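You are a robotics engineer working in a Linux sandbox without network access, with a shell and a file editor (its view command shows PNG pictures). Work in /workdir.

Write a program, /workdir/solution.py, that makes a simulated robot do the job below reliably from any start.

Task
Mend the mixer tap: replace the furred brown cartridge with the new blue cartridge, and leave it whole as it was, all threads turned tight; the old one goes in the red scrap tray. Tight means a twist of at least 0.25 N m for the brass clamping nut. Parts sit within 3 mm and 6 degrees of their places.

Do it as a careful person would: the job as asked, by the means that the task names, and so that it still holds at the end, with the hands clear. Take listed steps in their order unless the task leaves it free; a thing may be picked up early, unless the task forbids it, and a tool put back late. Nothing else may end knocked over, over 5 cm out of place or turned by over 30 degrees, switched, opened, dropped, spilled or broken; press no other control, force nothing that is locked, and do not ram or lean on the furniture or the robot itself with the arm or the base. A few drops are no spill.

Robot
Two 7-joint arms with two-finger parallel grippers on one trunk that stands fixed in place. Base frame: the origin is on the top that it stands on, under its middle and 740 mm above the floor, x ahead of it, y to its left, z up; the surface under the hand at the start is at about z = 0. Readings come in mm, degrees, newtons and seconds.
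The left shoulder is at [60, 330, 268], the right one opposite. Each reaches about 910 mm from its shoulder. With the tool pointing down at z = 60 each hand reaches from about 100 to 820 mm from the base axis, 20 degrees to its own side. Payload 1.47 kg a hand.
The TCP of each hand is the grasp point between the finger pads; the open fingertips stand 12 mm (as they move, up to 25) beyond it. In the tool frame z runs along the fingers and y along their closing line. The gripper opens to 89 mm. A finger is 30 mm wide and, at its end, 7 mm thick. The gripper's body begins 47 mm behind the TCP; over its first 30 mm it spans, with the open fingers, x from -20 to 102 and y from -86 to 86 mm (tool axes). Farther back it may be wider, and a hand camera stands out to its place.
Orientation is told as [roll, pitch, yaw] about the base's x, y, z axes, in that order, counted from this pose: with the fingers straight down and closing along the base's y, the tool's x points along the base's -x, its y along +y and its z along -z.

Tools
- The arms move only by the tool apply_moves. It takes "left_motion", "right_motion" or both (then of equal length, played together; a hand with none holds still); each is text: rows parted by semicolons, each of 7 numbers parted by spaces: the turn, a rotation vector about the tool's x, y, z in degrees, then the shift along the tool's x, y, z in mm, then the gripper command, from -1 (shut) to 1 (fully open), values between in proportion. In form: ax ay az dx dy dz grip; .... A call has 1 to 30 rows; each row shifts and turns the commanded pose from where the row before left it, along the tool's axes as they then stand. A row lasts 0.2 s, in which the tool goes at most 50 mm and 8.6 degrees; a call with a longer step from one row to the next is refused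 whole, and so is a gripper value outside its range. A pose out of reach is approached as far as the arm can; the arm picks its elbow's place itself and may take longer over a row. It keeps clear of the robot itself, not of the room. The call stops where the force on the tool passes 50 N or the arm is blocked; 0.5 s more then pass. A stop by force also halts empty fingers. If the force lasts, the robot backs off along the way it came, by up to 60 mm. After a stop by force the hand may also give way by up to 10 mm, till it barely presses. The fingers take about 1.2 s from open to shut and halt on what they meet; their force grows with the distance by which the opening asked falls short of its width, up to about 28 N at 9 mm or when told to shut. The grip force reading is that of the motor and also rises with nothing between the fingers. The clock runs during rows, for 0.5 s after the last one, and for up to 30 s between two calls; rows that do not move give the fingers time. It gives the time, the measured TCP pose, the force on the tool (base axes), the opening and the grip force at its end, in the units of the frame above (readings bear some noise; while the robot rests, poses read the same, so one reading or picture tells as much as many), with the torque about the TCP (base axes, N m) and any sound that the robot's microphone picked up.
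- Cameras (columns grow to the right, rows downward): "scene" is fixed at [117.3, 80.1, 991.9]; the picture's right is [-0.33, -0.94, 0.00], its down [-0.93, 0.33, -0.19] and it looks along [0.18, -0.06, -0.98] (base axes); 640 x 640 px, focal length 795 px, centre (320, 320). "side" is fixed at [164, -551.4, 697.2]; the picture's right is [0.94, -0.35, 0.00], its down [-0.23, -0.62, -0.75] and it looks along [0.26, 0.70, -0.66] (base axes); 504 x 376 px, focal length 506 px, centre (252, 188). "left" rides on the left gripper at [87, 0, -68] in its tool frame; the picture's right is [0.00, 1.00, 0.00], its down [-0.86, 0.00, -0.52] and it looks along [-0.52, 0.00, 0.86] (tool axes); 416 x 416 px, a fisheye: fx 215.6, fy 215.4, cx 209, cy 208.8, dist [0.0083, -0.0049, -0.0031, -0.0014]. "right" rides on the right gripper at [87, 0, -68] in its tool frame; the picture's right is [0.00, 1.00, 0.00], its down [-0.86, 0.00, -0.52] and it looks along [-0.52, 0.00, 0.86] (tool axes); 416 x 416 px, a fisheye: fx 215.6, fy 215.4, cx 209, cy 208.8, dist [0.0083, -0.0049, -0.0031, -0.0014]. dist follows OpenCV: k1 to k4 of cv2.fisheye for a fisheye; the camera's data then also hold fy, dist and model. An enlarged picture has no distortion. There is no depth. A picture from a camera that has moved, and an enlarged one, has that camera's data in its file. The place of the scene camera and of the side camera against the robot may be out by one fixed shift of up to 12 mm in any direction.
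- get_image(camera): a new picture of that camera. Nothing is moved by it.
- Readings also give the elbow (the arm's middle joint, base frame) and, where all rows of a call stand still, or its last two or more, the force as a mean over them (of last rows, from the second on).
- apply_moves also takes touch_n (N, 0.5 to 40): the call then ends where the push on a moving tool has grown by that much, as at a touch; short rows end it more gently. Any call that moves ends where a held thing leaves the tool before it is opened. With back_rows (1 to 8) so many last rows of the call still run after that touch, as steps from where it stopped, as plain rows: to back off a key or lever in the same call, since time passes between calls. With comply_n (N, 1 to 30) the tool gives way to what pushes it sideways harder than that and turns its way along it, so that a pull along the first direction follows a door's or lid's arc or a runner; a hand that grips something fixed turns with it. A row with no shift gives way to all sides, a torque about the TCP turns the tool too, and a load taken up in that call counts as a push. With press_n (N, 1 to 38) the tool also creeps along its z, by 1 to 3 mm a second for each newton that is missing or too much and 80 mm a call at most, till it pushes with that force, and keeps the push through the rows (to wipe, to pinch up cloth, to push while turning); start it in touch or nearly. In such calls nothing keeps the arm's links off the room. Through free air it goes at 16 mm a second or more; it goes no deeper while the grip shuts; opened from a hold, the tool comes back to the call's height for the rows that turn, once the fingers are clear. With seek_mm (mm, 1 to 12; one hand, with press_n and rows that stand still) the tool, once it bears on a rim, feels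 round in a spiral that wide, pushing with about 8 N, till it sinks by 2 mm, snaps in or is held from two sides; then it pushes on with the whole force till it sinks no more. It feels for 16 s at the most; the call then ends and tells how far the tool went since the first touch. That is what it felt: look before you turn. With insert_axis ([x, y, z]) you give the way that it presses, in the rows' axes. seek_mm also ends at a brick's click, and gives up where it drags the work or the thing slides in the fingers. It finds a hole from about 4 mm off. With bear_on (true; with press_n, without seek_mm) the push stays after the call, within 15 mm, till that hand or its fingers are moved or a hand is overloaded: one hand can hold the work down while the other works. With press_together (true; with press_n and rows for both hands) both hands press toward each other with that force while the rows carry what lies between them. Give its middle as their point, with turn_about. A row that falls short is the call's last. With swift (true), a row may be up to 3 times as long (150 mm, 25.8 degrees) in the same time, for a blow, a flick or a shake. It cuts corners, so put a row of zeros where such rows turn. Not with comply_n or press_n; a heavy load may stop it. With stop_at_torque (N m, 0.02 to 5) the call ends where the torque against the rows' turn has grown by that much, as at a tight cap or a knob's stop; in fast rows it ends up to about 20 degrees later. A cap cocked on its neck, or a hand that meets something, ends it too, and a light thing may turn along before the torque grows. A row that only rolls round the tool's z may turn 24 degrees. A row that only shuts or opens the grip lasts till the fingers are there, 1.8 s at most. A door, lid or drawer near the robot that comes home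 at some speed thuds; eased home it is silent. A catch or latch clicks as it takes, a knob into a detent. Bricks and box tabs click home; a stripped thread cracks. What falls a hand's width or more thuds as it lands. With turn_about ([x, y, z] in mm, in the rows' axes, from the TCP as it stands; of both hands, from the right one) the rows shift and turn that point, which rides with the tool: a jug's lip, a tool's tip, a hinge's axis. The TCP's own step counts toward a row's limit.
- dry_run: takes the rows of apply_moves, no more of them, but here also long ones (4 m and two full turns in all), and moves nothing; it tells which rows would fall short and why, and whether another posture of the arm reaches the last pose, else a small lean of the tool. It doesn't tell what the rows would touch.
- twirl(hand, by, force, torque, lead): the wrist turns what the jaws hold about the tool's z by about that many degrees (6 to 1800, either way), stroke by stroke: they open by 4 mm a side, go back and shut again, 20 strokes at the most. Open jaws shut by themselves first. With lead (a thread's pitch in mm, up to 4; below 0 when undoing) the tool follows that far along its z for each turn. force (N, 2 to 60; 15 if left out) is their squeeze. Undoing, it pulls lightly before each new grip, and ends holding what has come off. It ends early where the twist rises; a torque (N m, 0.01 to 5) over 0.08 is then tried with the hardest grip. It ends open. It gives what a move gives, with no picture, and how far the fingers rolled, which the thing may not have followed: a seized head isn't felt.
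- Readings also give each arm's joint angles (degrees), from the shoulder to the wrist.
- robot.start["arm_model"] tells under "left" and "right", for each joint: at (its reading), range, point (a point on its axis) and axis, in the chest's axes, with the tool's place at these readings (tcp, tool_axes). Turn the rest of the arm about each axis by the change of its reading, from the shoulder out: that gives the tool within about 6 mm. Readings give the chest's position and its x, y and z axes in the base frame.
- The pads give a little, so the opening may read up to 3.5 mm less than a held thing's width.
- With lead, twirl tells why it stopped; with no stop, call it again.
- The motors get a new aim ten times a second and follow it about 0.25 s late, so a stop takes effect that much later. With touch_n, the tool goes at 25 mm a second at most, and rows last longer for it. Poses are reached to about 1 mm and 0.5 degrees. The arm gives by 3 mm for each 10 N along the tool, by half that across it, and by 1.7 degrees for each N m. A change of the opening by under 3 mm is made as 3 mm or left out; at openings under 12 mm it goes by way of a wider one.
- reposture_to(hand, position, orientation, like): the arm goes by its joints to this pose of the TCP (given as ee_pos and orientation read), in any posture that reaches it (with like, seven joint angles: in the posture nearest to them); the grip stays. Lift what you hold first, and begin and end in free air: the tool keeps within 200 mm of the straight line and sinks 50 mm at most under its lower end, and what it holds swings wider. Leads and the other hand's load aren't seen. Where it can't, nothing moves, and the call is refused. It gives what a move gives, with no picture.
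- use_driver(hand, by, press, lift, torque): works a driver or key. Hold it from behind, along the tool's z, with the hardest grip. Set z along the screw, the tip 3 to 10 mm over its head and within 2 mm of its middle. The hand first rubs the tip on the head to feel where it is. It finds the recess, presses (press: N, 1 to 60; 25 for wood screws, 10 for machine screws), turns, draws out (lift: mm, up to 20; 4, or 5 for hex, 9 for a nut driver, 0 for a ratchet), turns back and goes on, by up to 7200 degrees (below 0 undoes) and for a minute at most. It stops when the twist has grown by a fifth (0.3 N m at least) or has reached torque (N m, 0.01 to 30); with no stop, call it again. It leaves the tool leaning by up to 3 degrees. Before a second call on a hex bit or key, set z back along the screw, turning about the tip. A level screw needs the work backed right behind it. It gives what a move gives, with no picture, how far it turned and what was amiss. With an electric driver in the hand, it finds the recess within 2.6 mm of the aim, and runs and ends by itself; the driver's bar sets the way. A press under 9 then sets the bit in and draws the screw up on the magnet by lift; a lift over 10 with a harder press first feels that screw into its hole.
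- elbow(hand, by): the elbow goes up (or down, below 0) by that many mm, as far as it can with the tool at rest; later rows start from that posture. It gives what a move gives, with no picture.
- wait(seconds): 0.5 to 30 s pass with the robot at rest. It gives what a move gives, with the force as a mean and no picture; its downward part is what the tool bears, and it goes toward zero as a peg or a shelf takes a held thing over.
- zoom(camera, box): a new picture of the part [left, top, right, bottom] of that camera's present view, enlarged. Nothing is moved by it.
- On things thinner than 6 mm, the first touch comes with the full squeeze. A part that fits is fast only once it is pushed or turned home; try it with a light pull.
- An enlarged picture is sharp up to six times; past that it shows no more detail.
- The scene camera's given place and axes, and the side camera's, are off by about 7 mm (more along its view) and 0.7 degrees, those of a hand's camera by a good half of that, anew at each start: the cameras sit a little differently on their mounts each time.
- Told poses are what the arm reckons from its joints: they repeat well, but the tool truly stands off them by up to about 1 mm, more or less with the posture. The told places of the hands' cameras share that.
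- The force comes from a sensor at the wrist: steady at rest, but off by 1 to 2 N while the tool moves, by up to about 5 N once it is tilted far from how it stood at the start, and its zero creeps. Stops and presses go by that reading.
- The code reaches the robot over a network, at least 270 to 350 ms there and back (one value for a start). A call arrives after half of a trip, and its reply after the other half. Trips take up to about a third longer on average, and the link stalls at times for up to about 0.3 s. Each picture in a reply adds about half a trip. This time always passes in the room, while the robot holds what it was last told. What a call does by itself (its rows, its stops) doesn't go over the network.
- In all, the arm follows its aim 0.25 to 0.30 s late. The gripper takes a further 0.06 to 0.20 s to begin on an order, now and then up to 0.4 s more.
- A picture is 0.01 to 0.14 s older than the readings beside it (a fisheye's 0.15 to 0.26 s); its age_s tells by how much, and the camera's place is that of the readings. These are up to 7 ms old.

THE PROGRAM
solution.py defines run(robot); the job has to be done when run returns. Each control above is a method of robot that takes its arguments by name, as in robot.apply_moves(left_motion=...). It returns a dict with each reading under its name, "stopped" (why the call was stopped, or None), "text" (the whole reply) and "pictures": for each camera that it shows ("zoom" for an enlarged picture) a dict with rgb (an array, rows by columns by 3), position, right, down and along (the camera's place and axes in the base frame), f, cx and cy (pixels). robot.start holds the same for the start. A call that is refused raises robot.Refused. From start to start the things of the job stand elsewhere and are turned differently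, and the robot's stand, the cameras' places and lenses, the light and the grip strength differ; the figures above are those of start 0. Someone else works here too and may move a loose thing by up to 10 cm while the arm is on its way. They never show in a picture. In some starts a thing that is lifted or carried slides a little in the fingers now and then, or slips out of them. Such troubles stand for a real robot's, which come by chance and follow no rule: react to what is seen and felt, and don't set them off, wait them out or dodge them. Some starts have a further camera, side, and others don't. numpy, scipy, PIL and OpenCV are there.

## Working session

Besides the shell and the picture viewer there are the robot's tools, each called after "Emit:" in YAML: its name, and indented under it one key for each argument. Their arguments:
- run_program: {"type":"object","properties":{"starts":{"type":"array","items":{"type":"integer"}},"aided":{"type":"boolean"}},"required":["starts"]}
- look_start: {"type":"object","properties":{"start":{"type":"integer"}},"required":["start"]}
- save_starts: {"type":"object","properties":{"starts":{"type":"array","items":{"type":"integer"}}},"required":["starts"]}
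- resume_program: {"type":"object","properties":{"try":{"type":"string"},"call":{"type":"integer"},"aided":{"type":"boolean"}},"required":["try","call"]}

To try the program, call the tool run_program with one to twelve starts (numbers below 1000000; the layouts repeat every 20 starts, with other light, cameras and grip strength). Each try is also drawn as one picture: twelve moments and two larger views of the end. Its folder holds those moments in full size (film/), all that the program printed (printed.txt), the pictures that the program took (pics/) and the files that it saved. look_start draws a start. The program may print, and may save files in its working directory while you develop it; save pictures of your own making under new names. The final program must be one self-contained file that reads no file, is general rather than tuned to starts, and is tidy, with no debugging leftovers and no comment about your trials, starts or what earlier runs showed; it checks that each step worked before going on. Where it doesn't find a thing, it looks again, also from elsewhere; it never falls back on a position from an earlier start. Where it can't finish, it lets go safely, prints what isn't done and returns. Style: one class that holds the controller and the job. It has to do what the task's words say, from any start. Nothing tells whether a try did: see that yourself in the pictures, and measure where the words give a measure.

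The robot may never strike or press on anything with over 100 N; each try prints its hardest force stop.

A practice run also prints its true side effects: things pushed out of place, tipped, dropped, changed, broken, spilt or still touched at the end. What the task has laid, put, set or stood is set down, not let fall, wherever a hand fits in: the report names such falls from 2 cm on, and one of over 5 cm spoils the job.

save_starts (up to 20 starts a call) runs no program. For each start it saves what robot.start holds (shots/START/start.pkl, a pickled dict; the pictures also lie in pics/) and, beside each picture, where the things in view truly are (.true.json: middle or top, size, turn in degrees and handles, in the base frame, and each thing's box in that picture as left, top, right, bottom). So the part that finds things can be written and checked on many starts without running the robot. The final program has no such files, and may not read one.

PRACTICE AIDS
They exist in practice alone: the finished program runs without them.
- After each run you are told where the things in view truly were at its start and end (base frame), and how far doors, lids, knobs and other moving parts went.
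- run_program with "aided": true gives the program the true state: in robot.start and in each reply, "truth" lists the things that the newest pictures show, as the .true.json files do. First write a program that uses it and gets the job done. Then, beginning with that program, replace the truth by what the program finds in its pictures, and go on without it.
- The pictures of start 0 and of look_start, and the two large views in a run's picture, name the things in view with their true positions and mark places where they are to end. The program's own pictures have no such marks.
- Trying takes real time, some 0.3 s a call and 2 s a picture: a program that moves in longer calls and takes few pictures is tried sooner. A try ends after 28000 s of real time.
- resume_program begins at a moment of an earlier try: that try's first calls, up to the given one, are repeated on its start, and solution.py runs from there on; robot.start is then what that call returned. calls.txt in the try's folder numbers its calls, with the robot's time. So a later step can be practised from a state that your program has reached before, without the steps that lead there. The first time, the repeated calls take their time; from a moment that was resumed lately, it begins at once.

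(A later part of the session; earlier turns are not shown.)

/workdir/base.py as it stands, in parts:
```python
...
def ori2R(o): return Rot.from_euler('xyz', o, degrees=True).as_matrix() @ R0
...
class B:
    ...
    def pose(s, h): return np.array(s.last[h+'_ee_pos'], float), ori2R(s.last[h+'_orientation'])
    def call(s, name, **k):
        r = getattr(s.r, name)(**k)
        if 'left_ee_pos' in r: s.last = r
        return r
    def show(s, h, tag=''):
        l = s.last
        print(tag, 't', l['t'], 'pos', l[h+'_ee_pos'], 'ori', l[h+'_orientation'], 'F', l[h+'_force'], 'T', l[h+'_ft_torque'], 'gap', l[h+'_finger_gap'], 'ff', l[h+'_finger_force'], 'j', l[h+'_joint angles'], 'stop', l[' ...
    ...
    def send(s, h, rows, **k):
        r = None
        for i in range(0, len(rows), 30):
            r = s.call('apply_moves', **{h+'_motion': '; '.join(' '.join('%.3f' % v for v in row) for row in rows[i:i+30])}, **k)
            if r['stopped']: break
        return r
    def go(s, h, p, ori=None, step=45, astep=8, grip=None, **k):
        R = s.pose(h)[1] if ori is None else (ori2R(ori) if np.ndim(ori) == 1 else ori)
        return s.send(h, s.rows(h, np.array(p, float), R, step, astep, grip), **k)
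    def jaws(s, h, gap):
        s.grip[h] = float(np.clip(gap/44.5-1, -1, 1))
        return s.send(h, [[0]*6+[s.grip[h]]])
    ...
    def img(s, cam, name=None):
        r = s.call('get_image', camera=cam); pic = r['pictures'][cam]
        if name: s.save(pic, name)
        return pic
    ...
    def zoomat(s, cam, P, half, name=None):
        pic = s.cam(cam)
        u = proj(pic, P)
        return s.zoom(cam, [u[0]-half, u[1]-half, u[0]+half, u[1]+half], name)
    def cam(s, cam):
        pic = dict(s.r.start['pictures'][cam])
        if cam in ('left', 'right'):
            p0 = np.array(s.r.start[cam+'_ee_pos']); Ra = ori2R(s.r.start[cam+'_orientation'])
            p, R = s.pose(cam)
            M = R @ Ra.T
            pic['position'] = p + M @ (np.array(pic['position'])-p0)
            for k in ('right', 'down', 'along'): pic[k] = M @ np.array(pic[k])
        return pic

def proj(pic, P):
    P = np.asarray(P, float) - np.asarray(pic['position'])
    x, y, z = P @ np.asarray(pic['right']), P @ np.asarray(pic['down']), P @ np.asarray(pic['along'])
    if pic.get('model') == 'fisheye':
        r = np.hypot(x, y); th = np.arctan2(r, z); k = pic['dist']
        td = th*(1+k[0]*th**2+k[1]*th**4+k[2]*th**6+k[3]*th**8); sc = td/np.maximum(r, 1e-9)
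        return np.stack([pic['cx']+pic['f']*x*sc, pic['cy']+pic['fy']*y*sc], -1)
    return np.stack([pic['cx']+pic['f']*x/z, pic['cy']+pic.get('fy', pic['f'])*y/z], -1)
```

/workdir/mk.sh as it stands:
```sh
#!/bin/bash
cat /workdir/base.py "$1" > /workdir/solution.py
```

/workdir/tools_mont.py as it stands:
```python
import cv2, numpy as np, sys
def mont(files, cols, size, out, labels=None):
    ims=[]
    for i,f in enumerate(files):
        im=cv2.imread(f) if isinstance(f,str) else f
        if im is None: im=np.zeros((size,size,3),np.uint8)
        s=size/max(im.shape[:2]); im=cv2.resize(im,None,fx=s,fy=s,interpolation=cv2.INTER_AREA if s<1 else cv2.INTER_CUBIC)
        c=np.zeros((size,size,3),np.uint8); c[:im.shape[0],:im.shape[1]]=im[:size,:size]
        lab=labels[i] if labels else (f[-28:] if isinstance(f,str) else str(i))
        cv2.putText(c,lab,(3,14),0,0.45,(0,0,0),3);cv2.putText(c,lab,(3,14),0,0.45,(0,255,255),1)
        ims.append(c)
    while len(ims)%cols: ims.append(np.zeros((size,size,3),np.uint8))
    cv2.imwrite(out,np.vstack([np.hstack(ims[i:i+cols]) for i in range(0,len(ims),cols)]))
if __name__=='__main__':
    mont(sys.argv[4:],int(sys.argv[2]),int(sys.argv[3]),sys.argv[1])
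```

```bash
cd /workdir; ls runs/002_start0 runs/002_start0/*/; cat runs/002_start0/calls.txt; R=runs/002_start0; python3 tools_mont.py v/a.png 4 480 $R/leaf_side.png $R/tap_side.png $R/cart_side.png $R/l1.png $R/leaf0.png $R/leaf_[0-9].png
```

```text
runs/002_start0:
calls.txt
cart_side.pkl
cart_side.png
film
film.png
l1.pkl
l1.png
leaf0.pkl
leaf0.png
leaf_0.pkl
leaf_0.png
leaf_1.pkl
leaf_1.png
leaf_2.pkl
leaf_2.png
leaf_3.pkl
leaf_3.png
leaf_4.pkl
leaf_4.png
leaf_5.pkl
leaf_5.png
leaf_6.pkl
leaf_6.png
leaf_7.pkl
leaf_7.png
leaf_8.pkl
leaf_8.png
leaf_9.pkl
leaf_9.png
leaf_side.pkl
leaf_side.png
pics
printed.txt
solution.py
tap_side.pkl
tap_side.png

runs/002_start0/film/:
00_0s.png
01_0s.png
02_6s.png
03_6s.png
04_6s.png
05_6s.png
06_11s.png
07_11s.png
08_11s.png
09_11s.png
10_14s.png
11_14s.png

runs/002_start0/pics/:
000_left.json
000_left.png
000_right.json
000_right.png
000_scene.json
000_scene.png
000_side.json
000_side.png
001_zoom.json
001_zoom.png
002_zoom.json
002_zoom.png
003_zoom.json
003_zoom.png
008_left.json
008_left.png
009_zoom.json
009_zoom.png
010_zoom.json
010_zoom.png
011_zoom.json
011_zoom.png
012_zoom.json
012_zoom.png
013_zoom.json
013_zoom.png
014_zoom.json
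014_zoom.png
016_zoom.json
016_zoom.png
017_zoom.json
017_zoom.png
018_zoom.json
018_zoom.png
019_zoom.json
019_zoom.png
020_zoom.json
020_zoom.png
1 0.2 s zoom
2 0.7 s zoom
3 1.3 s zoom
4 3.5 s apply_moves
5 5.6 s apply_moves
6 7.3 s apply_moves
7 7.6 s get_image
8 8.2 s zoom
9 8.7 s zoom
10 9.2 s zoom
11 9.7 s zoom
12 10.2 s zoom
13 10.7 s zoom
14 11.2 s zoom
15 11.8 s zoom
16 12.3 s zoom
17 12.8 s zoom
18 13.4 s zoom
```

View /workdir/v/a.png

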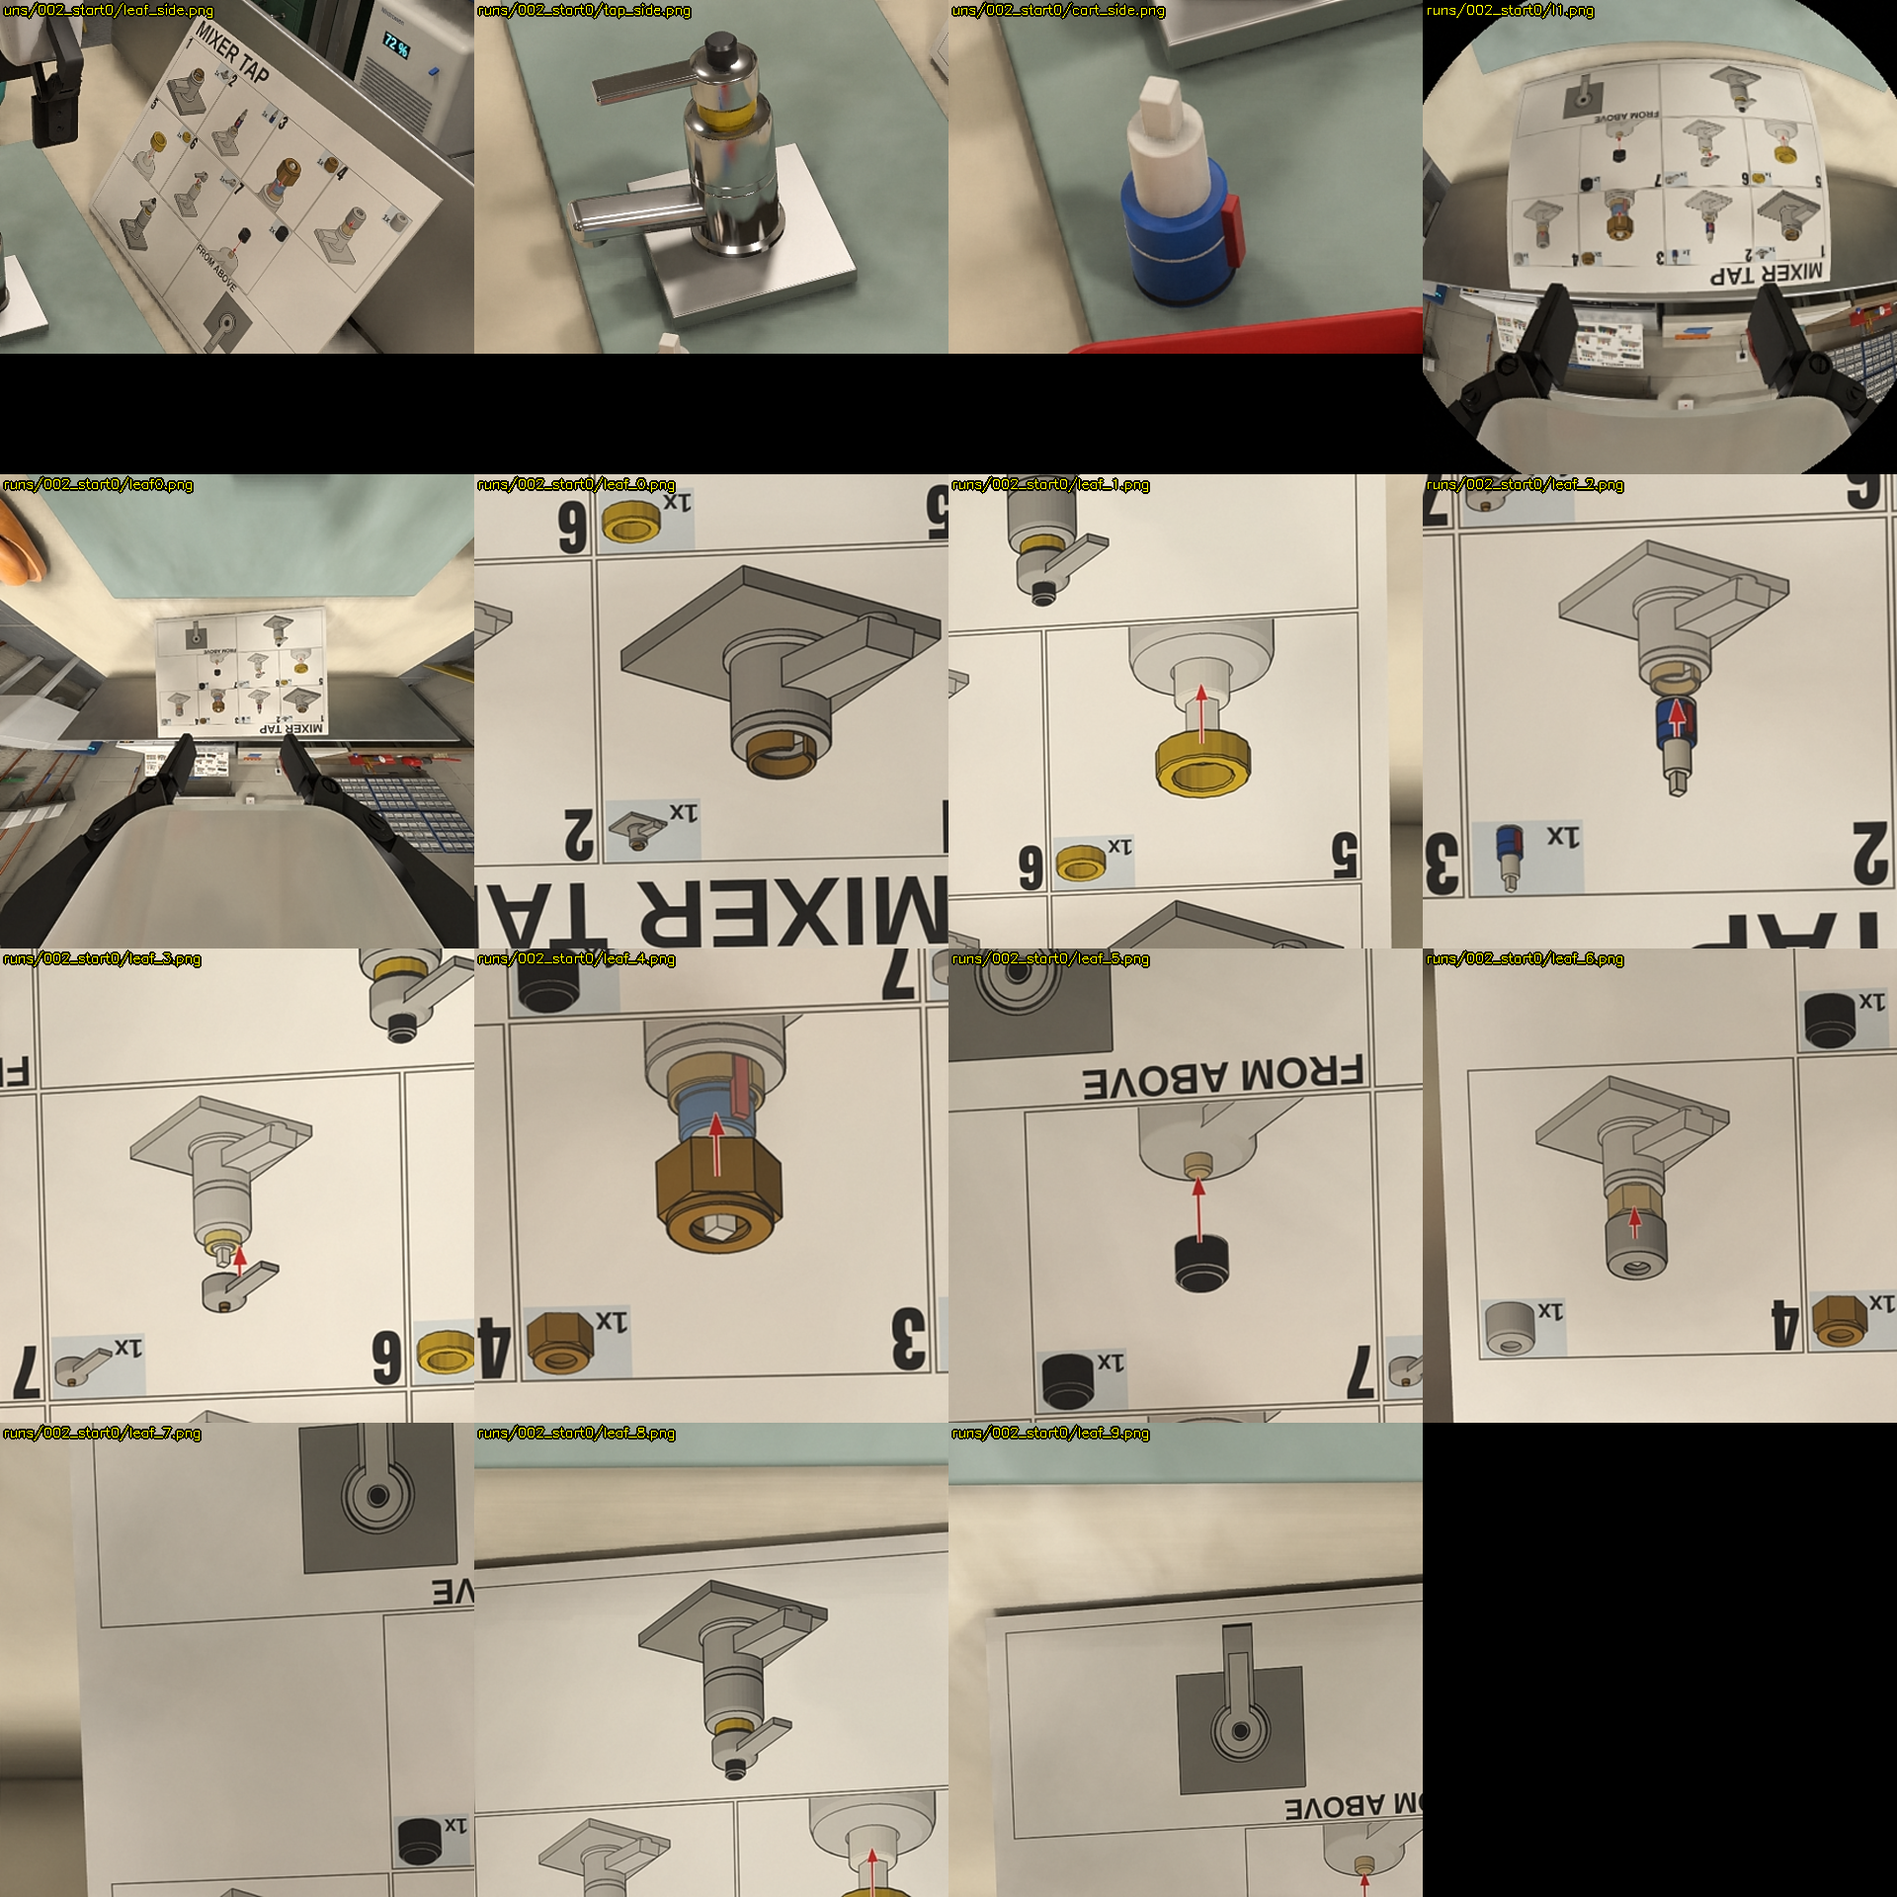

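```bash
cd /workdir; cat > e2.py <<'E'
def run(robot):
    b = B(robot); h='left'
    b.go('right', [330,-300,400], [0,0,0])
    b.go(h, [330,330,60], [0,0,0]); b.show(h)
    for g in (89,75,60,50,40,30,20,12,0):
        b.jaws(h,g)
        b.go(h,[330,330,42],[0,0,0]); b.show(h,'above')
        r=b.go(h,[330,330,15],[0,0,0],step=1.0,touch_n=3); b.show(h,'touch %d'%g)
        if g==89: print(r['text'])
        r=b.call('wait',seconds=0.5); b.show(h,'   wait')
        b.go(h,[330,330,45],[0,0,0])
    b.jaws(h,89)
    b.go(h, [330,330,230], [0,0,0])
    b.go(h, [305,135,230], [0,0,0]); b.go(h, [305,135,230], [0,0,0]); b.show(h)
    b.img(h,'a'); z=b.zoomat(h,[305,135,170],35,'az');print({k:v for k,v in z.items() if k!='rgb'}, z['rgb'].shape)
    print(b.last.get('truth'))
E
./mk.sh e2.py
```

```text
(no output)
```

Emit:
run_program:
  starts: [0]
  aided: true

```text
start 0: the program ran to its end; ended at 87 s after 53 calls; force stops 0; side effects: none; picture: runs/003_start0/film.png
truly, at the start (base frame, mm): new blue cartridge middle [232.0, -4.0, 49.0], turned 57.0 degrees; yellow limit ring middle [305.0, 135.0, 129.0], turned -90.0 degrees; chrome dome cover middle [305.0, 135.0, 102.0], turned -90.0 degrees; chrome tap lever middle [276.0, 135.0, 152.0], turned -90.0 degrees; black lever cap middle [305.0, 135.0, 169.0], turned -90.0 degrees; red scrap tray top [231.0, -95.0, 14.0], turned 168.0 degrees; red scrap tray middle [231.0, -95.0, 25.0], turned 168.0 degrees; tap body middle [281.0, 135.0, 52.0], turned -90.0 degrees; tap service board middle [340.0, 135.0, 5.0], turned -90.0 degrees; tap leaflet middle [605.0, 80.0, 133.0], turned -87.0 degrees
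truly, at the end (base frame, mm): new blue cartridge middle [232.0, -4.0, 49.0], turned 57.0 degrees; yellow limit ring middle [305.0, 135.0, 129.0], turned -90.0 degrees; chrome dome cover middle [305.0, 135.0, 102.0], turned -90.0 degrees; chrome tap lever middle [277.0, 135.0, 152.0], turned -90.0 degrees; black lever cap middle [305.0, 135.0, 169.0], turned -90.0 degrees; red scrap tray top [231.0, -95.0, 14.0], turned 168.0 degrees; tap body middle [281.0, 135.0, 52.0], turned -90.0 degrees; tap service board middle [340.0, 135.0, 5.0], turned -90.0 degrees; red scrap tray middle [231.0, -95.0, 25.0], turned 168.0 degrees; tap leaflet middle [605.0, 80.0, 133.0], turned -87.0 degrees; orange towel middle [342.0, -320.0, 23.0], its own corners [[318.0, -364.0, 3.0], [451.0, -435.0, 11.0], [455.0, -369.0, 25.0], [205.0, -308.0, 3.0]], 26% lying open
.2, 164.5, -60.0, 41.5, -139.0] stop stopped in row 10 (left hand): the force on the tool changed by as much as was asked; the commanded pose now lies on the row's line, as far along as the tool got
   wait t 77.5 pos [330.7, 330.6, 35.0] ori [-0.2, -0.1, -0.1] F [0.0, -0.2, 0.3] T [0.04, -0.03, -0.01] gap 0.0 ff 22.5 j [64.3, -36.2, -78.2, 164.5, -60.0, 41.5, -139.0] stop None
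 t 85.8 pos [305.1, 135.6, 230.2] ori [-0.4, -0.1, -0.2] F [-0.3, 0.2, -0.2] T [-0.02, -0.04, -0.02] gap 88.7 ff 0.0 j [73.0, -36.8, -29.6, 145.0, -18.4, 68.7, -124.9] stop None
{'position': array([218.9, 136.2, 298.1]), 'right': array([ 0.0025,  1.    , -0.0056]), 'down': array([8.546e-01, 8.000e-04, 5.194e-01]), 'along': array([ 0.5194, -0.0061, -0.8545]), 'f': 1251.0, 'cx': 207.8, 'cy': 146.4, 'age_s': 0.214} (416, 416, 3)
[{'name': 'new blue cartridge', 'centre': [232.0, -4.0, 49.0], 'size': [30.0, 33.0, 78.0], 'yaw': 57.0, 'tilt': 0, 'foot_top_z': [10.0, 89.0]}, {'name': 'yellow limit ring', 'centre': [305.0, 135.0, 129.0], 'size': [36.0, 36.0, 12.0], 'yaw': -90.0, 'tilt': 0, 'foot_top_z': [123.0, 135.0]}, {'name': 'chrome dome cover', 'centre': [305.0, 135.0, 102.0], 'size': [55.0, 55.0, 40.0], 'yaw': -90.0, 'tilt': 0, 'foot_top_z': [82.0, 123.0]}, {'name': 'chrome tap lever', 'centre': [277.0, 135.0, 152.0], 'size': [42.0, 99.0, 31.0], 'yaw': -90.0, 'tilt': 0, 'foot_top_z': [137.0, 168.0]}, {'name': 'black lever cap', 'centre': [305.0, 135.0, 169.0], 'size': [19.0, 19.0, 14.0], 'yaw': -90.0, 'tilt': 0, 'foot_top_z': [162.0, 176.0]}, {'name': 'red scrap tray', 'top': [231.0, -95.0, 14.0], 'size': [104.0, 84.0], 'yaw': 168.0}, {'name': 'tap body', 'centre': [281.0, 135.0, 52.0], 'size': [130.0, 167.0, 84.0], 'yaw': -90.0, 'tilt': 0, 'foot_top_z': [10.0, 94.0]}, {'name': 'tap service board', 'centre': [340.0, 135.0, 5.0], 'size': [660.0, 280.0, 10.0], 'yaw': -90.0, 'tilt': 0, 'foot_top_z': [0.0, 10.0]}, {'name': 'red scrap tray', 'centre': [231.0, -95.0, 25.0], 'size': [110.0, 90.0, 30.0], 'yaw': 168.0, 'tilt': 0, 'foot_top_z': [10.0, 40.0]}, {'name': 'tap leaflet', 'centre': [605.0, 80.0, 133.0], 'size': [420.0, 193.0, 265.0], 'yaw': -87.0, 'tilt': 0, 'foot_top_z':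 [0.0, 265.0]}, {'name': 'orange towel', 'centre': [342.0, -320.0, 23.0], 'corners': [[205.0, -308.0, 3.0], [451.0, -435.0, 11.0], [446.0, -295.0, 23.0], [242.0, -215.0, 3.0]], 'top_z': 72.0, 'own_corners': [[318.0, -364.0, 3.0], [451.0, -435.0, 11.0], [455.0, -369.0, 25.0], [205.0, -308.0, 3.0]], 'lies_open': 0.26}]
```

```bash
cd /workdir; R=runs/003_start0; cut -c1-230 $R/printed.txt | head -60; python3 tools_mont.py v/a.png 2 600 $R/a.png $R/az.png
```

```text
 t 4.8 pos [329.8, 330.2, 59.9] ori [0.0, 0.0, 0.0] F [0.2, -0.2, 0.0] T [0.03, 0.02, -0.02] gap 88.7 ff 0.0 j [60.3, -44.1, -71.1, 164.1, -57.8, 51.0, -139.2] stop None
above t 7.0 pos [330.5, 330.6, 41.9] ori [0.1, 0.0, 0.1] F [0.1, 0.0, 0.2] T [0.0, 0.0, 0.0] gap 88.7 ff 0.0 j [63.7, -40.0, -76.6, 164.2, -60.8, 45.8, -137.9] stop None
touch 89 t 12.2 pos [330.4, 330.1, 22.4] ori [0.0, -0.1, 0.0] F [0.1, 0.2, 0.7] T [-0.06, 0.03, -0.01] gap 88.7 ff 0.0 j [69.0, -35.6, -84.0, 164.0, -64.1, 40.0, -136.0] stop stopped in row 22 (left hand): the force on the tool ch
t: 12.2
left_ee_pos: [330.4, 330.1, 22.4]
left_orientation: [0.0, -0.1, 0.0]
left_force: [0.1, 0.2, 0.7]
left_ft_torque: [-0.06, 0.03, -0.01]
left_finger_gap: 88.7
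left_finger_force: 0.0
left_joint angles: [69.0, -35.6, -84.0, 164.0, -64.1, 40.0, -136.0]
left_elbow: [49.0, 504.0, 509.9]
right_ee_pos: [329.8, -300.5, 400.4]
right_orientation: [-0.2, 0.1, 0.1]
right_force: [0.1, -0.4, -0.1]
right_ft_torque: [0.05, 0.01, 0.0]
right_finger_gap: 88.7
right_finger_force: 0.1
right_joint angles: [34.6, -39.9, -16.5, 120.8, -10.8, 98.0, -159.7]
right_elbow: [-54.0, -427.1, 525.0]
left joints allow a turn about the tool's z of: [40.0, -350.0]
chest position: [-0.0, -0.0, 267.9]
chest axes: [[1.0, 0.0, 0.0], [0.0, 1.0, 0.0], [0.0, 0.0, 1.0]]
stopped in row 22 (left hand): the force on the tool changed by as much as was asked; the commanded pose now lies on the row's line, as far along as the tool got
   wait t 13.6 pos [330.4, 330.1, 22.4] ori [0.0, -0.1, 0.0] F [0.2, 0.2, 0.4] T [-0.05, 0.01, -0.01] gap 88.7 ff 0.7 j [69.0, -35.6, -84.0, 164.1, -64.1, 40.0, -136.0] stop None
above t 17.3 pos [330.1, 329.9, 42.5] ori [0.1, 0.2, 0.1] F [0.2, -0.2, 0.1] T [0.02, 0.03, -0.02] gap 74.8 ff 0.0 j [63.7, -39.4, -76.2, 164.2, -59.9, 45.7, -138.2] stop None
touch 75 t 21.6 pos [329.8, 329.9, 27.6] ori [0.0, -0.3, 0.0] F [0.3, 0.1, 0.3] T [0.02, 0.01, -0.02] gap 74.8 ff 0.2 j [66.8, -36.1, -81.4, 164.5, -62.9, 40.8, -136.7] stop stopped in row 17 (left hand): the force on the tool cha
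   wait t 23.0 pos [329.6, 329.8, 27.6] ori [0.0, -0.3, 0.0] F [0.3, 0.2, 0.3] T [0.02, 0.02, -0.01] gap 74.8 ff 0.1 j [66.8, -36.1, -81.4, 164.5, -63.0, 40.8, -136.7] stop None
above t 26.7 pos [329.9, 329.1, 41.7] ori [0.0, -0.3, 0.1] F [0.1, 0.0, 0.0] T [0.01, 0.02, -0.01] gap 60.0 ff 0.0 j [63.0, -39.1, -76.0, 164.6, -60.3, 44.6, -138.1] stop None
touch 60 t 30.1 pos [330.1, 329.3, 31.5] ori [0.0, -0.3, 0.0] F [0.3, -0.2, 0.3] T [0.0, 0.02, -0.02] gap 60.0 ff 0.1 j [65.8, -36.5, -79.7, 164.5, -61.9, 41.5, -137.2] stop stopped in row 13 (left hand): the force on the tool cha
   wait t 31.4 pos [329.9, 329.3, 31.5] ori [0.0, -0.3, 0.0] F [0.4, 0.0, 0.4] T [0.0, 0.02, -0.02] gap 60.0 ff 0.2 j [65.7, -36.5, -79.7, 164.5, -61.9, 41.5, -137.2] stop None
above t 35.1 pos [330.7, 330.0, 41.6] ori [0.2, 0.2, 0.0] F [0.2, -0.2, 0.2] T [0.02, 0.03, -0.02] gap 49.9 ff 0.0 j [63.7, -38.5, -76.3, 164.2, -59.5, 44.8, -138.5] stop None
touch 50 t 38.1 pos [330.5, 329.5, 33.3] ori [0.1, 0.1, 0.0] F [-0.3, 0.1, 1.3] T [-0.03, 0.02, -0.02] gap 49.9 ff 0.1 j [65.7, -36.5, -79.1, 164.2, -60.8, 42.2, -137.8] stop stopped in row 11 (left hand): the force on the tool ch
   wait t 39.5 pos [330.5, 329.5, 33.3] ori [0.1, 0.1, 0.0] F [-0.3, 0.2, 1.1] T [-0.04, 0.02, -0.02] gap 49.9 ff 0.0 j [65.7, -36.5, -79.1, 164.2, -60.8, 42.2, -137.8] stop None
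above t 43.1 pos [330.8, 329.5, 42.6] ori [0.1, 0.1, 0.0] F [0.3, -0.1, -0.1] T [0.02, 0.03, -0.01] gap 40.0 ff 0.0 j [63.3, -38.5, -75.8, 164.2, -59.2, 44.8, -138.7] stop None
touch 40 t 45.8 pos [330.1, 329.9, 34.9] ori [0.1, 0.1, 0.0] F [-0.1, 0.3, 0.4] T [-0.03, -0.02, -0.01] gap 40.0 ff 0.1 j [65.1, -36.7, -78.4, 164.3, -60.4, 42.5, -138.1] stop stopped in row 9 (left hand): the force on the tool ch
   wait t 47.2 pos [330.1, 329.8, 34.9] ori [0.1, 0.1, 0.0] F [-0.3, 0.2, 0.3] T [-0.02, -0.03, -0.02] gap 40.0 ff 0.0 j [65.1, -36.7, -78.4, 164.3, -60.4, 42.5, -138.1] stop None
above t 50.6 pos [329.4, 330.2, 42.0] ori [-0.3, -0.1, -0.1] F [0.1, -0.5, 0.0] T [0.06, 0.0, -0.02] gap 29.9 ff 0.0 j [62.6, -38.7, -75.8, 164.6, -59.4, 44.4, -139.1] stop None
touch 30 t 53.1 pos [329.6, 330.2, 35.2] ori [-0.1, 0.0, -0.1] F [0.0, 0.1, 0.4] T [0.01, -0.04, -0.02] gap 29.9 ff 0.1 j [64.3, -37.0, -78.1, 164.6, -60.4, 42.4, -138.6] stop stopped in row 8 (left hand): the force on the tool ch
   wait t 54.5 pos [329.5, 330.1, 35.2] ori [-0.2, 0.0, -0.1] F [-0.1, 0.0, 0.4] T [0.02, -0.02, -0.01] gap 29.9 ff 0.4 j [64.3, -37.0, -78.0, 164.6, -60.4, 42.4, -138.6] stop None
above t 58.2 pos [329.4, 329.5, 41.8] ori [0.3, -0.2, -0.1] F [0.0, -0.3, 0.1] T [0.04, 0.0, -0.01] gap 20.0 ff 0.1 j [62.7, -38.1, -75.3, 164.7, -59.5, 44.2, -138.5] stop None
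touch 20 t 60.7 pos [329.0, 329.9, 35.7] ori [0.3, -0.2, -0.1] F [-0.1, 0.2, 0.6] T [0.02, -0.01, -0.02] gap 20.0 ff 0.0 j [64.0, -36.6, -77.3, 164.8, -60.5, 42.3, -138.1] stop stopped in row 8 (left hand): the force on the tool c
   wait t 62.0 pos [329.0, 329.8, 35.7] ori [0.3, -0.2, -0.1] F [-0.2, -0.1, 0.4] T [0.03, -0.01, -0.02] gap 20.0 ff 0.1 j [64.0, -36.6, -77.3, 164.8, -60.5, 42.3, -138.1] stop None
above t 65.5 pos [329.6, 330.5, 42.3] ori [0.0, 0.4, -0.1] F [0.0, -0.2, 0.2] T [0.04, -0.02, -0.01] gap 11.9 ff 0.1 j [63.0, -38.2, -75.6, 164.3, -58.4, 44.7, -139.5] stop None
touch 12 t 68.2 pos [330.4, 329.9, 35.7] ori [0.0, 0.4, -0.1] F [-0.5, 0.0, 0.6] T [0.01, -0.02, -0.01] gap 11.9 ff 0.1 j [65.0, -36.4, -78.1, 164.1, -59.3, 42.5, -138.9] stop stopped in row 9 (left hand): the force on the tool ch
   wait t 69.6 pos [330.4, 329.9, 35.7] ori [0.0, 0.4, -0.1] F [-0.4, -0.1, 0.4] T [0.02, -0.01, -0.01] gap 11.9 ff 0.0 j [65.0, -36.4, -78.1, 164.1, -59.3, 42.5, -138.9] stop None
above t 73.2 pos [330.5, 330.8, 42.7] ori [-0.2, -0.1, 0.0] F [-0.4, 0.1, 0.0] T [-0.01, -0.05, -0.02] gap 0.0 ff 22.7 j [62.3, -38.2, -75.5, 164.5, -58.9, 44.0, -139.6] stop None
touch 0 t 76.1 pos [330.7, 330.6, 35.0] ori [-0.2, -0.1, -0.1] F [-0.1, -0.2, 0.4] T [0.03, -0.04, -0.01] gap 0.0 ff 22.9 j [64.3, -36.2, -78.2, 164.5, -60.0, 41.5, -139.0] stop stopped in row 10 (left hand): the force on the tool
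   wait t 77.5 pos [330.7, 330.6, 35.0] ori [-0.2, -0.1, -0.1] F [0.0, -0.2, 0.3] T [0.04, -0.03, -0.01] gap 0.0 ff 22.5 j [64.3, -36.2, -78.2, 164.5, -60.0, 41.5, -139.0] stop None
 t 85.8 pos [305.1, 135.6, 230.2] ori [-0.4, -0.1, -0.2] F [-0.3, 0.2, -0.2] T [-0.02, -0.04, -0.02] gap 88.7 ff 0.0 j [73.0, -36.8, -29.6, 145.0, -18.4, 68.7, -124.9] stop None
{'position': array([218.9, 136.2, 298.1]), 'right': array([ 0.0025,  1.    , -0.0056]), 'down': array([8.546e-01, 8.000e-04, 5.194e-01]), 'along': array([ 0.5194, -0.0061, -0.8545]), 'f': 1251.0, 'cx': 207.8, 'cy': 146.4, 'age_s':
[{'name': 'new blue cartridge', 'centre': [232.0, -4.0, 49.0], 'size': [30.0, 33.0, 78.0], 'yaw': 57.0, 'tilt': 0, 'foot_top_z': [10.0, 89.0]}, {'name': 'yellow limit ring', 'centre': [305.0, 135.0, 129.0], 'size': [36.0, 36.0, 12
```

View /workdir/v/a.png

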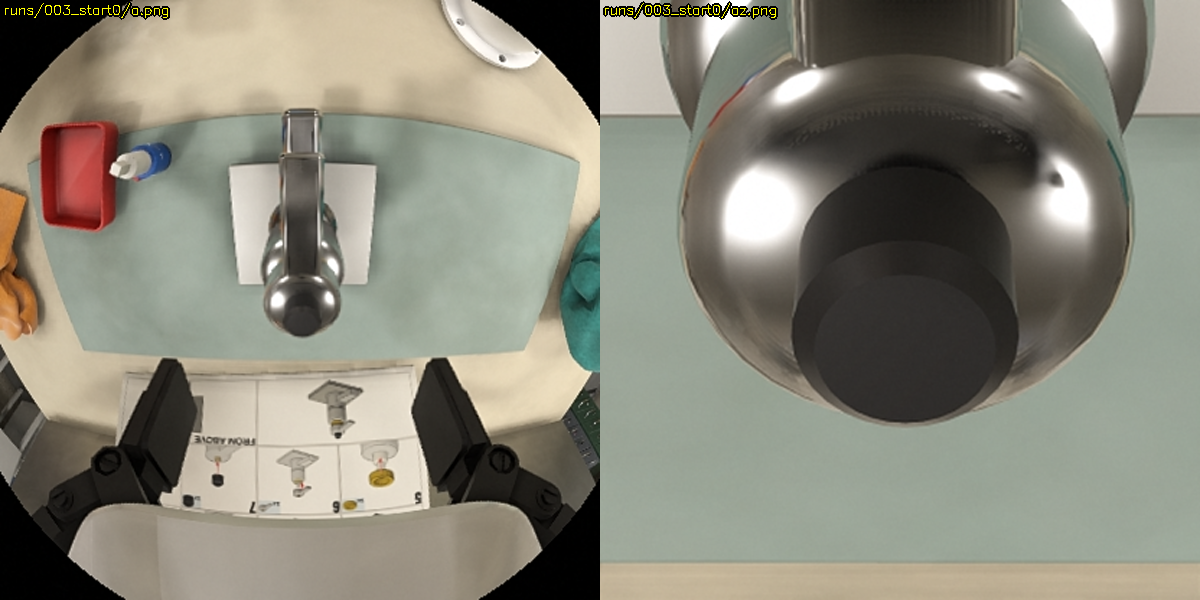

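```bash
cd /workdir; cat >> base.py <<'E'

def tip(g): return float(np.interp(g, [0,12,20,30,40,50,60,75,89], [25.0,25.6,25.7,25.3,24.6,23.3,21.4,17.5,12.3]))
def truth(b, pat=''):
    for t in b.last.get('truth', []):
        if pat in t['name'] and 'centre' in t and t['name'].split()[-1] not in ('board','leaflet','towel','t-shirt'): print('    TRUE', t['name'], t['centre'], t.get('size'), 'yaw', t.get('yaw'), 'tilt', t.get('tilt'), t.get('foot_top_z'))
def extra(r):
    return [l for l in r['text'].split('\n') if not l.startswith(('left_','right_','chest','t:'))]
E
cat > e3.py <<'E'
def run(robot):
    b = B(robot); h='left'; T=np.array([305,135.])
    b.go('right', [330,-300,400], [0,0,0])
    O=[0,0,0]
    b.go(h, [*T,230], O, grip=-0.1); b.go(h, [*T,230], O)
    b.go(h, [*T,164.5+tip(19)], O, step=10); b.show(h)
    b.jaws(h,0); b.show(h,'grip')
    for i in range(6):
        r=b.send(h,[[0,0,0,0,0,-1,-1]]*2+[[0,0,0,0,0,0,-1]]*2); b.show(h,'pull'); print(extra(r))
        if abs(r['left_force'][2])>15: break
    b.img(h,'a'); truth(b)
    b.zoomat('side',[*T,150],30,'s')
E
./mk.sh e3.py
```

```text
(no output)
```

Emit:
run_program:
  starts: [0]
  aided: true

```text
start 0: the program ran to its end; ended at 20 s after 13 calls; force stops 0; side effects: mt button is still touched; picture: runs/004_start0/film.png
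truly, at the start (base frame, mm): new blue cartridge middle [232.0, -4.0, 49.0], turned 57.0 degrees; yellow limit ring middle [305.0, 135.0, 129.0], turned -90.0 degrees; chrome dome cover middle [305.0, 135.0, 102.0], turned -90.0 degrees; chrome tap lever middle [276.0, 135.0, 152.0], turned -90.0 degrees; black lever cap middle [305.0, 135.0, 169.0], turned -90.0 degrees; red scrap tray top [231.0, -95.0, 14.0], turned 168.0 degrees; red scrap tray middle [231.0, -95.0, 25.0], turned 168.0 degrees; tap body middle [281.0, 135.0, 52.0], turned -90.0 degrees; tap service board middle [340.0, 135.0, 5.0], turned -90.0 degrees; tap leaflet middle [605.0, 80.0, 133.0], turned -87.0 degrees
truly, at the end (base frame, mm): new blue cartridge middle [232.0, -4.0, 49.0], turned 58.0 degrees; yellow limit ring middle [305.0, 135.0, 129.0], turned -90.0 degrees; chrome dome cover middle [305.0, 135.0, 102.0], turned -90.0 degrees; chrome tap lever middle [276.0, 135.0, 152.0], turned -90.0 degrees; black lever cap middle [305.0, 135.0, 181.0], turned -90.0 degrees; red scrap tray top [231.0, -95.0, 14.0], turned 168.0 degrees; tap body middle [281.0, 135.0, 52.0], turned -90.0 degrees; tap service board middle [340.0, 135.0, 5.0], turned -90.0 degrees; red scrap tray middle [231.0, -95.0, 25.0], turned 168.0 degrees; tap leaflet middle [605.0, 80.0, 133.0], turned -87.0 degrees; orange towel middle [342.0, -320.0, 23.0], its own corners [[318.0, -364.0, 3.0], [451.0, -435.0, 11.0], [455.0, -369.0, 25.0], [205.0, -308.0, 3.0]], 26% lying open
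8, 191.1] ori [-0.5, -0.2, 0.0] F [0.1, -0.1, 0.1] T [0.02, 0.03, -0.01] gap 40.3 ff 0.1 j [74.4, -34.9, -33.2, 149.8, -20.7, 61.6, -123.8] stop None
grip t 8.9 pos [305.4, 135.1, 190.8] ori [-0.6, -0.2, 0.0] F [-0.1, 0.8, 0.1] T [-0.02, 0.0, -0.05] gap 18.8 ff 28.0 j [74.3, -35.0, -33.2, 150.0, -20.7, 61.4, -123.8] stop None
pull t 10.6 pos [305.1, 134.9, 193.0] ori [-0.5, -0.2, 0.0] F [-0.1, -0.1, 0.1] T [0.01, 0.0, -0.01] gap 18.8 ff 27.5 j [74.3, -35.1, -33.1, 149.7, -20.6, 61.9, -123.8] stop None
["left joints allow a turn about the tool's z of: [90.0, -360.0]", 'heard: pop']
pull t 12.3 pos [305.0, 135.1, 194.9] ori [-0.5, -0.2, 0.0] F [0.2, 0.0, 0.0] T [0.0, 0.03, -0.01] gap 18.8 ff 28.2 j [74.3, -35.3, -32.9, 149.5, -20.6, 62.3, -123.8] stop None
["left joints allow a turn about the tool's z of: [90.0, -360.0]"]
pull t 14.0 pos [305.7, 135.0, 196.7] ori [-0.5, -0.2, 0.0] F [0.1, 0.1, 0.0] T [-0.02, 0.01, -0.02] gap 18.8 ff 28.0 j [74.3, -35.3, -32.8, 149.1, -20.5, 62.6, -123.9] stop None
["left joints allow a turn about the tool's z of: [90.0, -360.0]"]
pull t 15.7 pos [305.7, 135.2, 199.0] ori [-0.5, -0.2, 0.0] F [0.0, -0.2, -0.2] T [0.03, -0.01, -0.01] gap 18.8 ff 28.2 j [74.3, -35.5, -32.7, 148.9, -20.4, 63.0, -123.9] stop None
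["left joints allow a turn about the tool's z of: [90.0, -360.0]"]
pull t 17.4 pos [305.8, 135.2, 201.0] ori [-0.5, -0.2, 0.0] F [-0.1, 0.1, 0.0] T [-0.02, -0.02, -0.01] gap 18.8 ff 27.8 j [74.3, -35.7, -32.5, 148.7, -20.3, 63.4, -123.9] stop None
["left joints allow a turn about the tool's z of: [90.0, -360.0]"]
pull t 19.1 pos [305.6, 135.4, 202.5] ori [-0.5, -0.3, 0.0] F [-0.1, -0.1, -0.1] T [0.02, -0.03, -0.02] gap 18.8 ff 27.9 j [74.2, -35.9, -32.4, 148.5, -20.3, 63.8, -123.9] stop None
["left joints allow a turn about the tool's z of: [90.0, -360.0]"]
    TRUE new blue cartridge [232.0, -4.0, 49.0] [30.0, 33.0, 78.0] yaw 58.0 tilt 0 [10.0, 89.0]
    TRUE yellow limit ring [305.0, 135.0, 129.0] [36.0, 36.0, 12.0] yaw -90.0 tilt 0 [123.0, 135.0]
    TRUE chrome dome cover [305.0, 135.0, 102.0] [55.0, 55.0, 40.0] yaw -90.0 tilt 0 [82.0, 123.0]
    TRUE chrome tap lever [276.0, 135.0, 152.0] [42.0, 99.0, 31.0] yaw -90.0 tilt 0 [137.0, 168.0]
    TRUE black lever cap [305.0, 135.0, 181.0] [19.0, 19.0, 14.0] yaw -90.0 tilt 0 [174.0, 188.0]
    TRUE tap body [281.0, 135.0, 52.0] [130.0, 167.0, 84.0] yaw -90.0 tilt 0 [10.0, 94.0]
    TRUE red scrap tray [231.0, -95.0, 25.0] [110.0, 90.0, 30.0] yaw 168.0 tilt 0 [10.0, 40.0]
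```

```bash
cd /workdir; cat >> base.py <<'E'

def take(b,h,xy,ztip,w,O,hi=230,open_=16,pulls=4,tag=''):
    b.go(h,[*b.pose(h)[0][:2],hi])
    b.go(h,[*xy,hi],O,grip=min(1,(w+open_)/44.5-1)); b.go(h,[*xy,hi],O)
    b.img(h,tag+'_pre')
    b.go(h,[*xy,ztip+tip(w)+8],O,step=15); b.go(h,[*xy,ztip+tip(w)],O,step=5); b.show(h,tag+' at')
    b.jaws(h,0); b.show(h,tag+' grip')
    for i in range(pulls):
        r=b.send(h,[[0,0,0,0,0,-1,-1]]*2+[[0,0,0,0,0,0,-1]]*2); b.show(h,'pull'); print(extra(r)[1:])
        if abs(r[h+'_force'][2])>15: return False
    return True
def put(b,h,xy,ztcp,O,w,hi=230):
    b.go(h,[*b.pose(h)[0][:2],hi],step=15)
    b.go(h,[*xy,hi],O); b.go(h,[*xy,ztcp+6],O,step=25)
    r=b.go(h,[*xy,ztcp-6],O,step=1.5,touch_n=3); b.show(h,'put'); print(extra(r)[1:])
    b.jaws(h,min(89,w+16))
    b.go(h,[*xy,ztcp+60],O)
E
cat > e4.py <<'E'
def run(robot):
    b = B(robot); h='left'; T=np.array([305,135.])
    b.grip[h]=-1
    O=[0,0,0]
    put(b,h,[260,250],12.5+tip(19),O,19); b.img(h,'cap_down'); truth(b,'cap')
    b.zoomat('side',[*T,150],30,'s1')
    ok=take(b,h,T,141,42,O,tag='lever'); b.img(h,'lever_held'); truth(b,'lever')
    if not ok: return
    put(b,h,[420,330],14+tip(42),O,42); b.img(h,'lever_down'); truth(b,'lever')
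    b.zoomat('side',[*T,130],30,'s2')
    ok=take(b,h,T,125,36,O,tag='ring'); b.img(h,'ring_held'); truth(b,'ring')
    if not ok: return
    put(b,h,[330,250],12+tip(36),O,36); b.img(h,'ring_down'); truth(b,'ring')
    b.zoomat('side',[*T,130],30,'s3')
    ok=take(b,h,T,98,55,O,tag='dome'); b.img(h,'dome_held'); truth(b,'dome')
E
./mk.sh e4.py
```

```text
(no output)
```

Emit:
resume_program:
  try: "runs/004_start0"
  call: 11
  aided: true

```text
start 0: the program crashed; ended at 30 s after 7 calls; force stops 0; side effects: none; picture: runs/005_start0/film.png
truly, at the start (base frame, mm): new blue cartridge middle [232.0, -4.0, 49.0], turned 57.0 degrees; yellow limit ring middle [305.0, 135.0, 129.0], turned -90.0 degrees; chrome dome cover middle [305.0, 135.0, 102.0], turned -90.0 degrees; chrome tap lever middle [276.0, 135.0, 152.0], turned -90.0 degrees; black lever cap middle [305.0, 135.0, 169.0], turned -90.0 degrees; red scrap tray top [231.0, -95.0, 14.0], turned 168.0 degrees; red scrap tray middle [231.0, -95.0, 25.0], turned 168.0 degrees; tap body middle [281.0, 135.0, 52.0], turned -90.0 degrees; tap service board middle [340.0, 135.0, 5.0], turned -90.0 degrees; tap leaflet middle [605.0, 80.0, 133.0], turned -87.0 degrees
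truly, at the end (base frame, mm): new blue cartridge middle [232.0, -4.0, 49.0], turned 58.0 degrees; yellow limit ring middle [305.0, 135.0, 129.0], turned -90.0 degrees; chrome dome cover middle [305.0, 135.0, 102.0], turned -90.0 degrees; chrome tap lever middle [276.0, 135.0, 152.0], turned -90.0 degrees; black lever cap middle [260.0, 250.0, 17.0], turned -90.0 degrees; furred brown cartridge middle [303.0, 135.0, 113.0], turned -90.0 degrees; red scrap tray top [231.0, -95.0, 14.0], turned 168.0 degrees; tap body middle [281.0, 135.0, 52.0], turned -90.0 degrees; tap service board middle [340.0, 135.0, 5.0], turned -90.0 degrees; red scrap tray middle [231.0, -95.0, 25.0], turned 168.0 degrees; teal work t-shirt middle [361.0, 594.0, 46.0], its own corners (two of the hem, then the upper outer ends) [[404.0, 692.0, 2.0], [385.0, 660.0, 1.0], [321.0, 690.0, 31.0], [336.0, 690.0, 4.0]], the middle of its top edge [339.0, 535.0, 79.0], 12% lying open; orange towel middle [342.0, -320.0, 23.0], its own corners [[318.0, -364.0, 3.0], [451.0, -435.0, 11.0], [455.0, -369.0, 25.0], [205.0, -308.0, 3.0]], 26% lying open; tap leaflet middle [605.0, 80.0, 133.0], turned -87.0 degrees
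put t 26.3 pos [260.8, 249.9, 38.6] ori [-0.2, 0.1, 0.0] F [0.0, 0.3, 0.7] T [-0.02, 0.03, -0.01] gap 18.8 ff 27.4 j [58.7, -36.9, -54.7, 176.3, -50.7, 39.0, -126.2] stop stopped in row 6 (left hand): the force on the tool changed by as much as was asked; the commanded pose now lies on the row's line, as far along as the tool got
["stopped in row 6 (left hand): the force on the tool changed by as much as was asked; the commanded pose now lies on the row's line, as far along as the tool got"]
    TRUE black lever cap [260.0, 250.0, 17.0] [19.0, 19.0, 14.0] yaw -90.0 tilt 0 [10.0, 24.0]
Traceback (most recent call last):
  File "solution.py", line 105, in run
    b.zoomat('side',[*T,150],30,'s1')
    ~~~~~~~~^^^^^^^^^^^^^^^^^^^^^^^^^
  File "solution.py", line 55, in zoomat
    pic = s.cam(cam)
  File "solution.py", line 59, in cam
    pic = dict(s.r.start['pictures'][cam])
               ~~~~~~~~~~~~~~~~~~~~~^^^^^
KeyError: 'side'
```

```bash
cd /workdir; python3 - <<'E'
s=open('base.py').read()
old=s[s.index("    def cam(s, cam):"):s.index("def proj(")]
new='''    def cam(s, cam):
        if not hasattr(s,'cams'): s.cams={}
        if cam not in s.cams:
            pic = s.r.start['pictures'].get(cam); src=s.r.start
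            if pic is None: pic = s.img(cam); src=s.last
            s.cams[cam]=(pic,src)
        pic,src = s.cams[cam]; pic=dict(pic)
        if cam in ('left', 'right'):
            p0 = np.array(src[cam+'_ee_pos']); Ra = ori2R(src[cam+'_orientation'])
            p, R = s.pose(cam)
            M = R @ Ra.T
            pic['position'] = p + M @ (np.array(pic['position'])-p0)
            for k in ('right', 'down', 'along'): pic[k] = M @ np.array(pic[k])
        return pic

'''
open('base.py','w').write(s.replace(old,new))
E
./mk.sh e4.py
```

```text
(no output)
```

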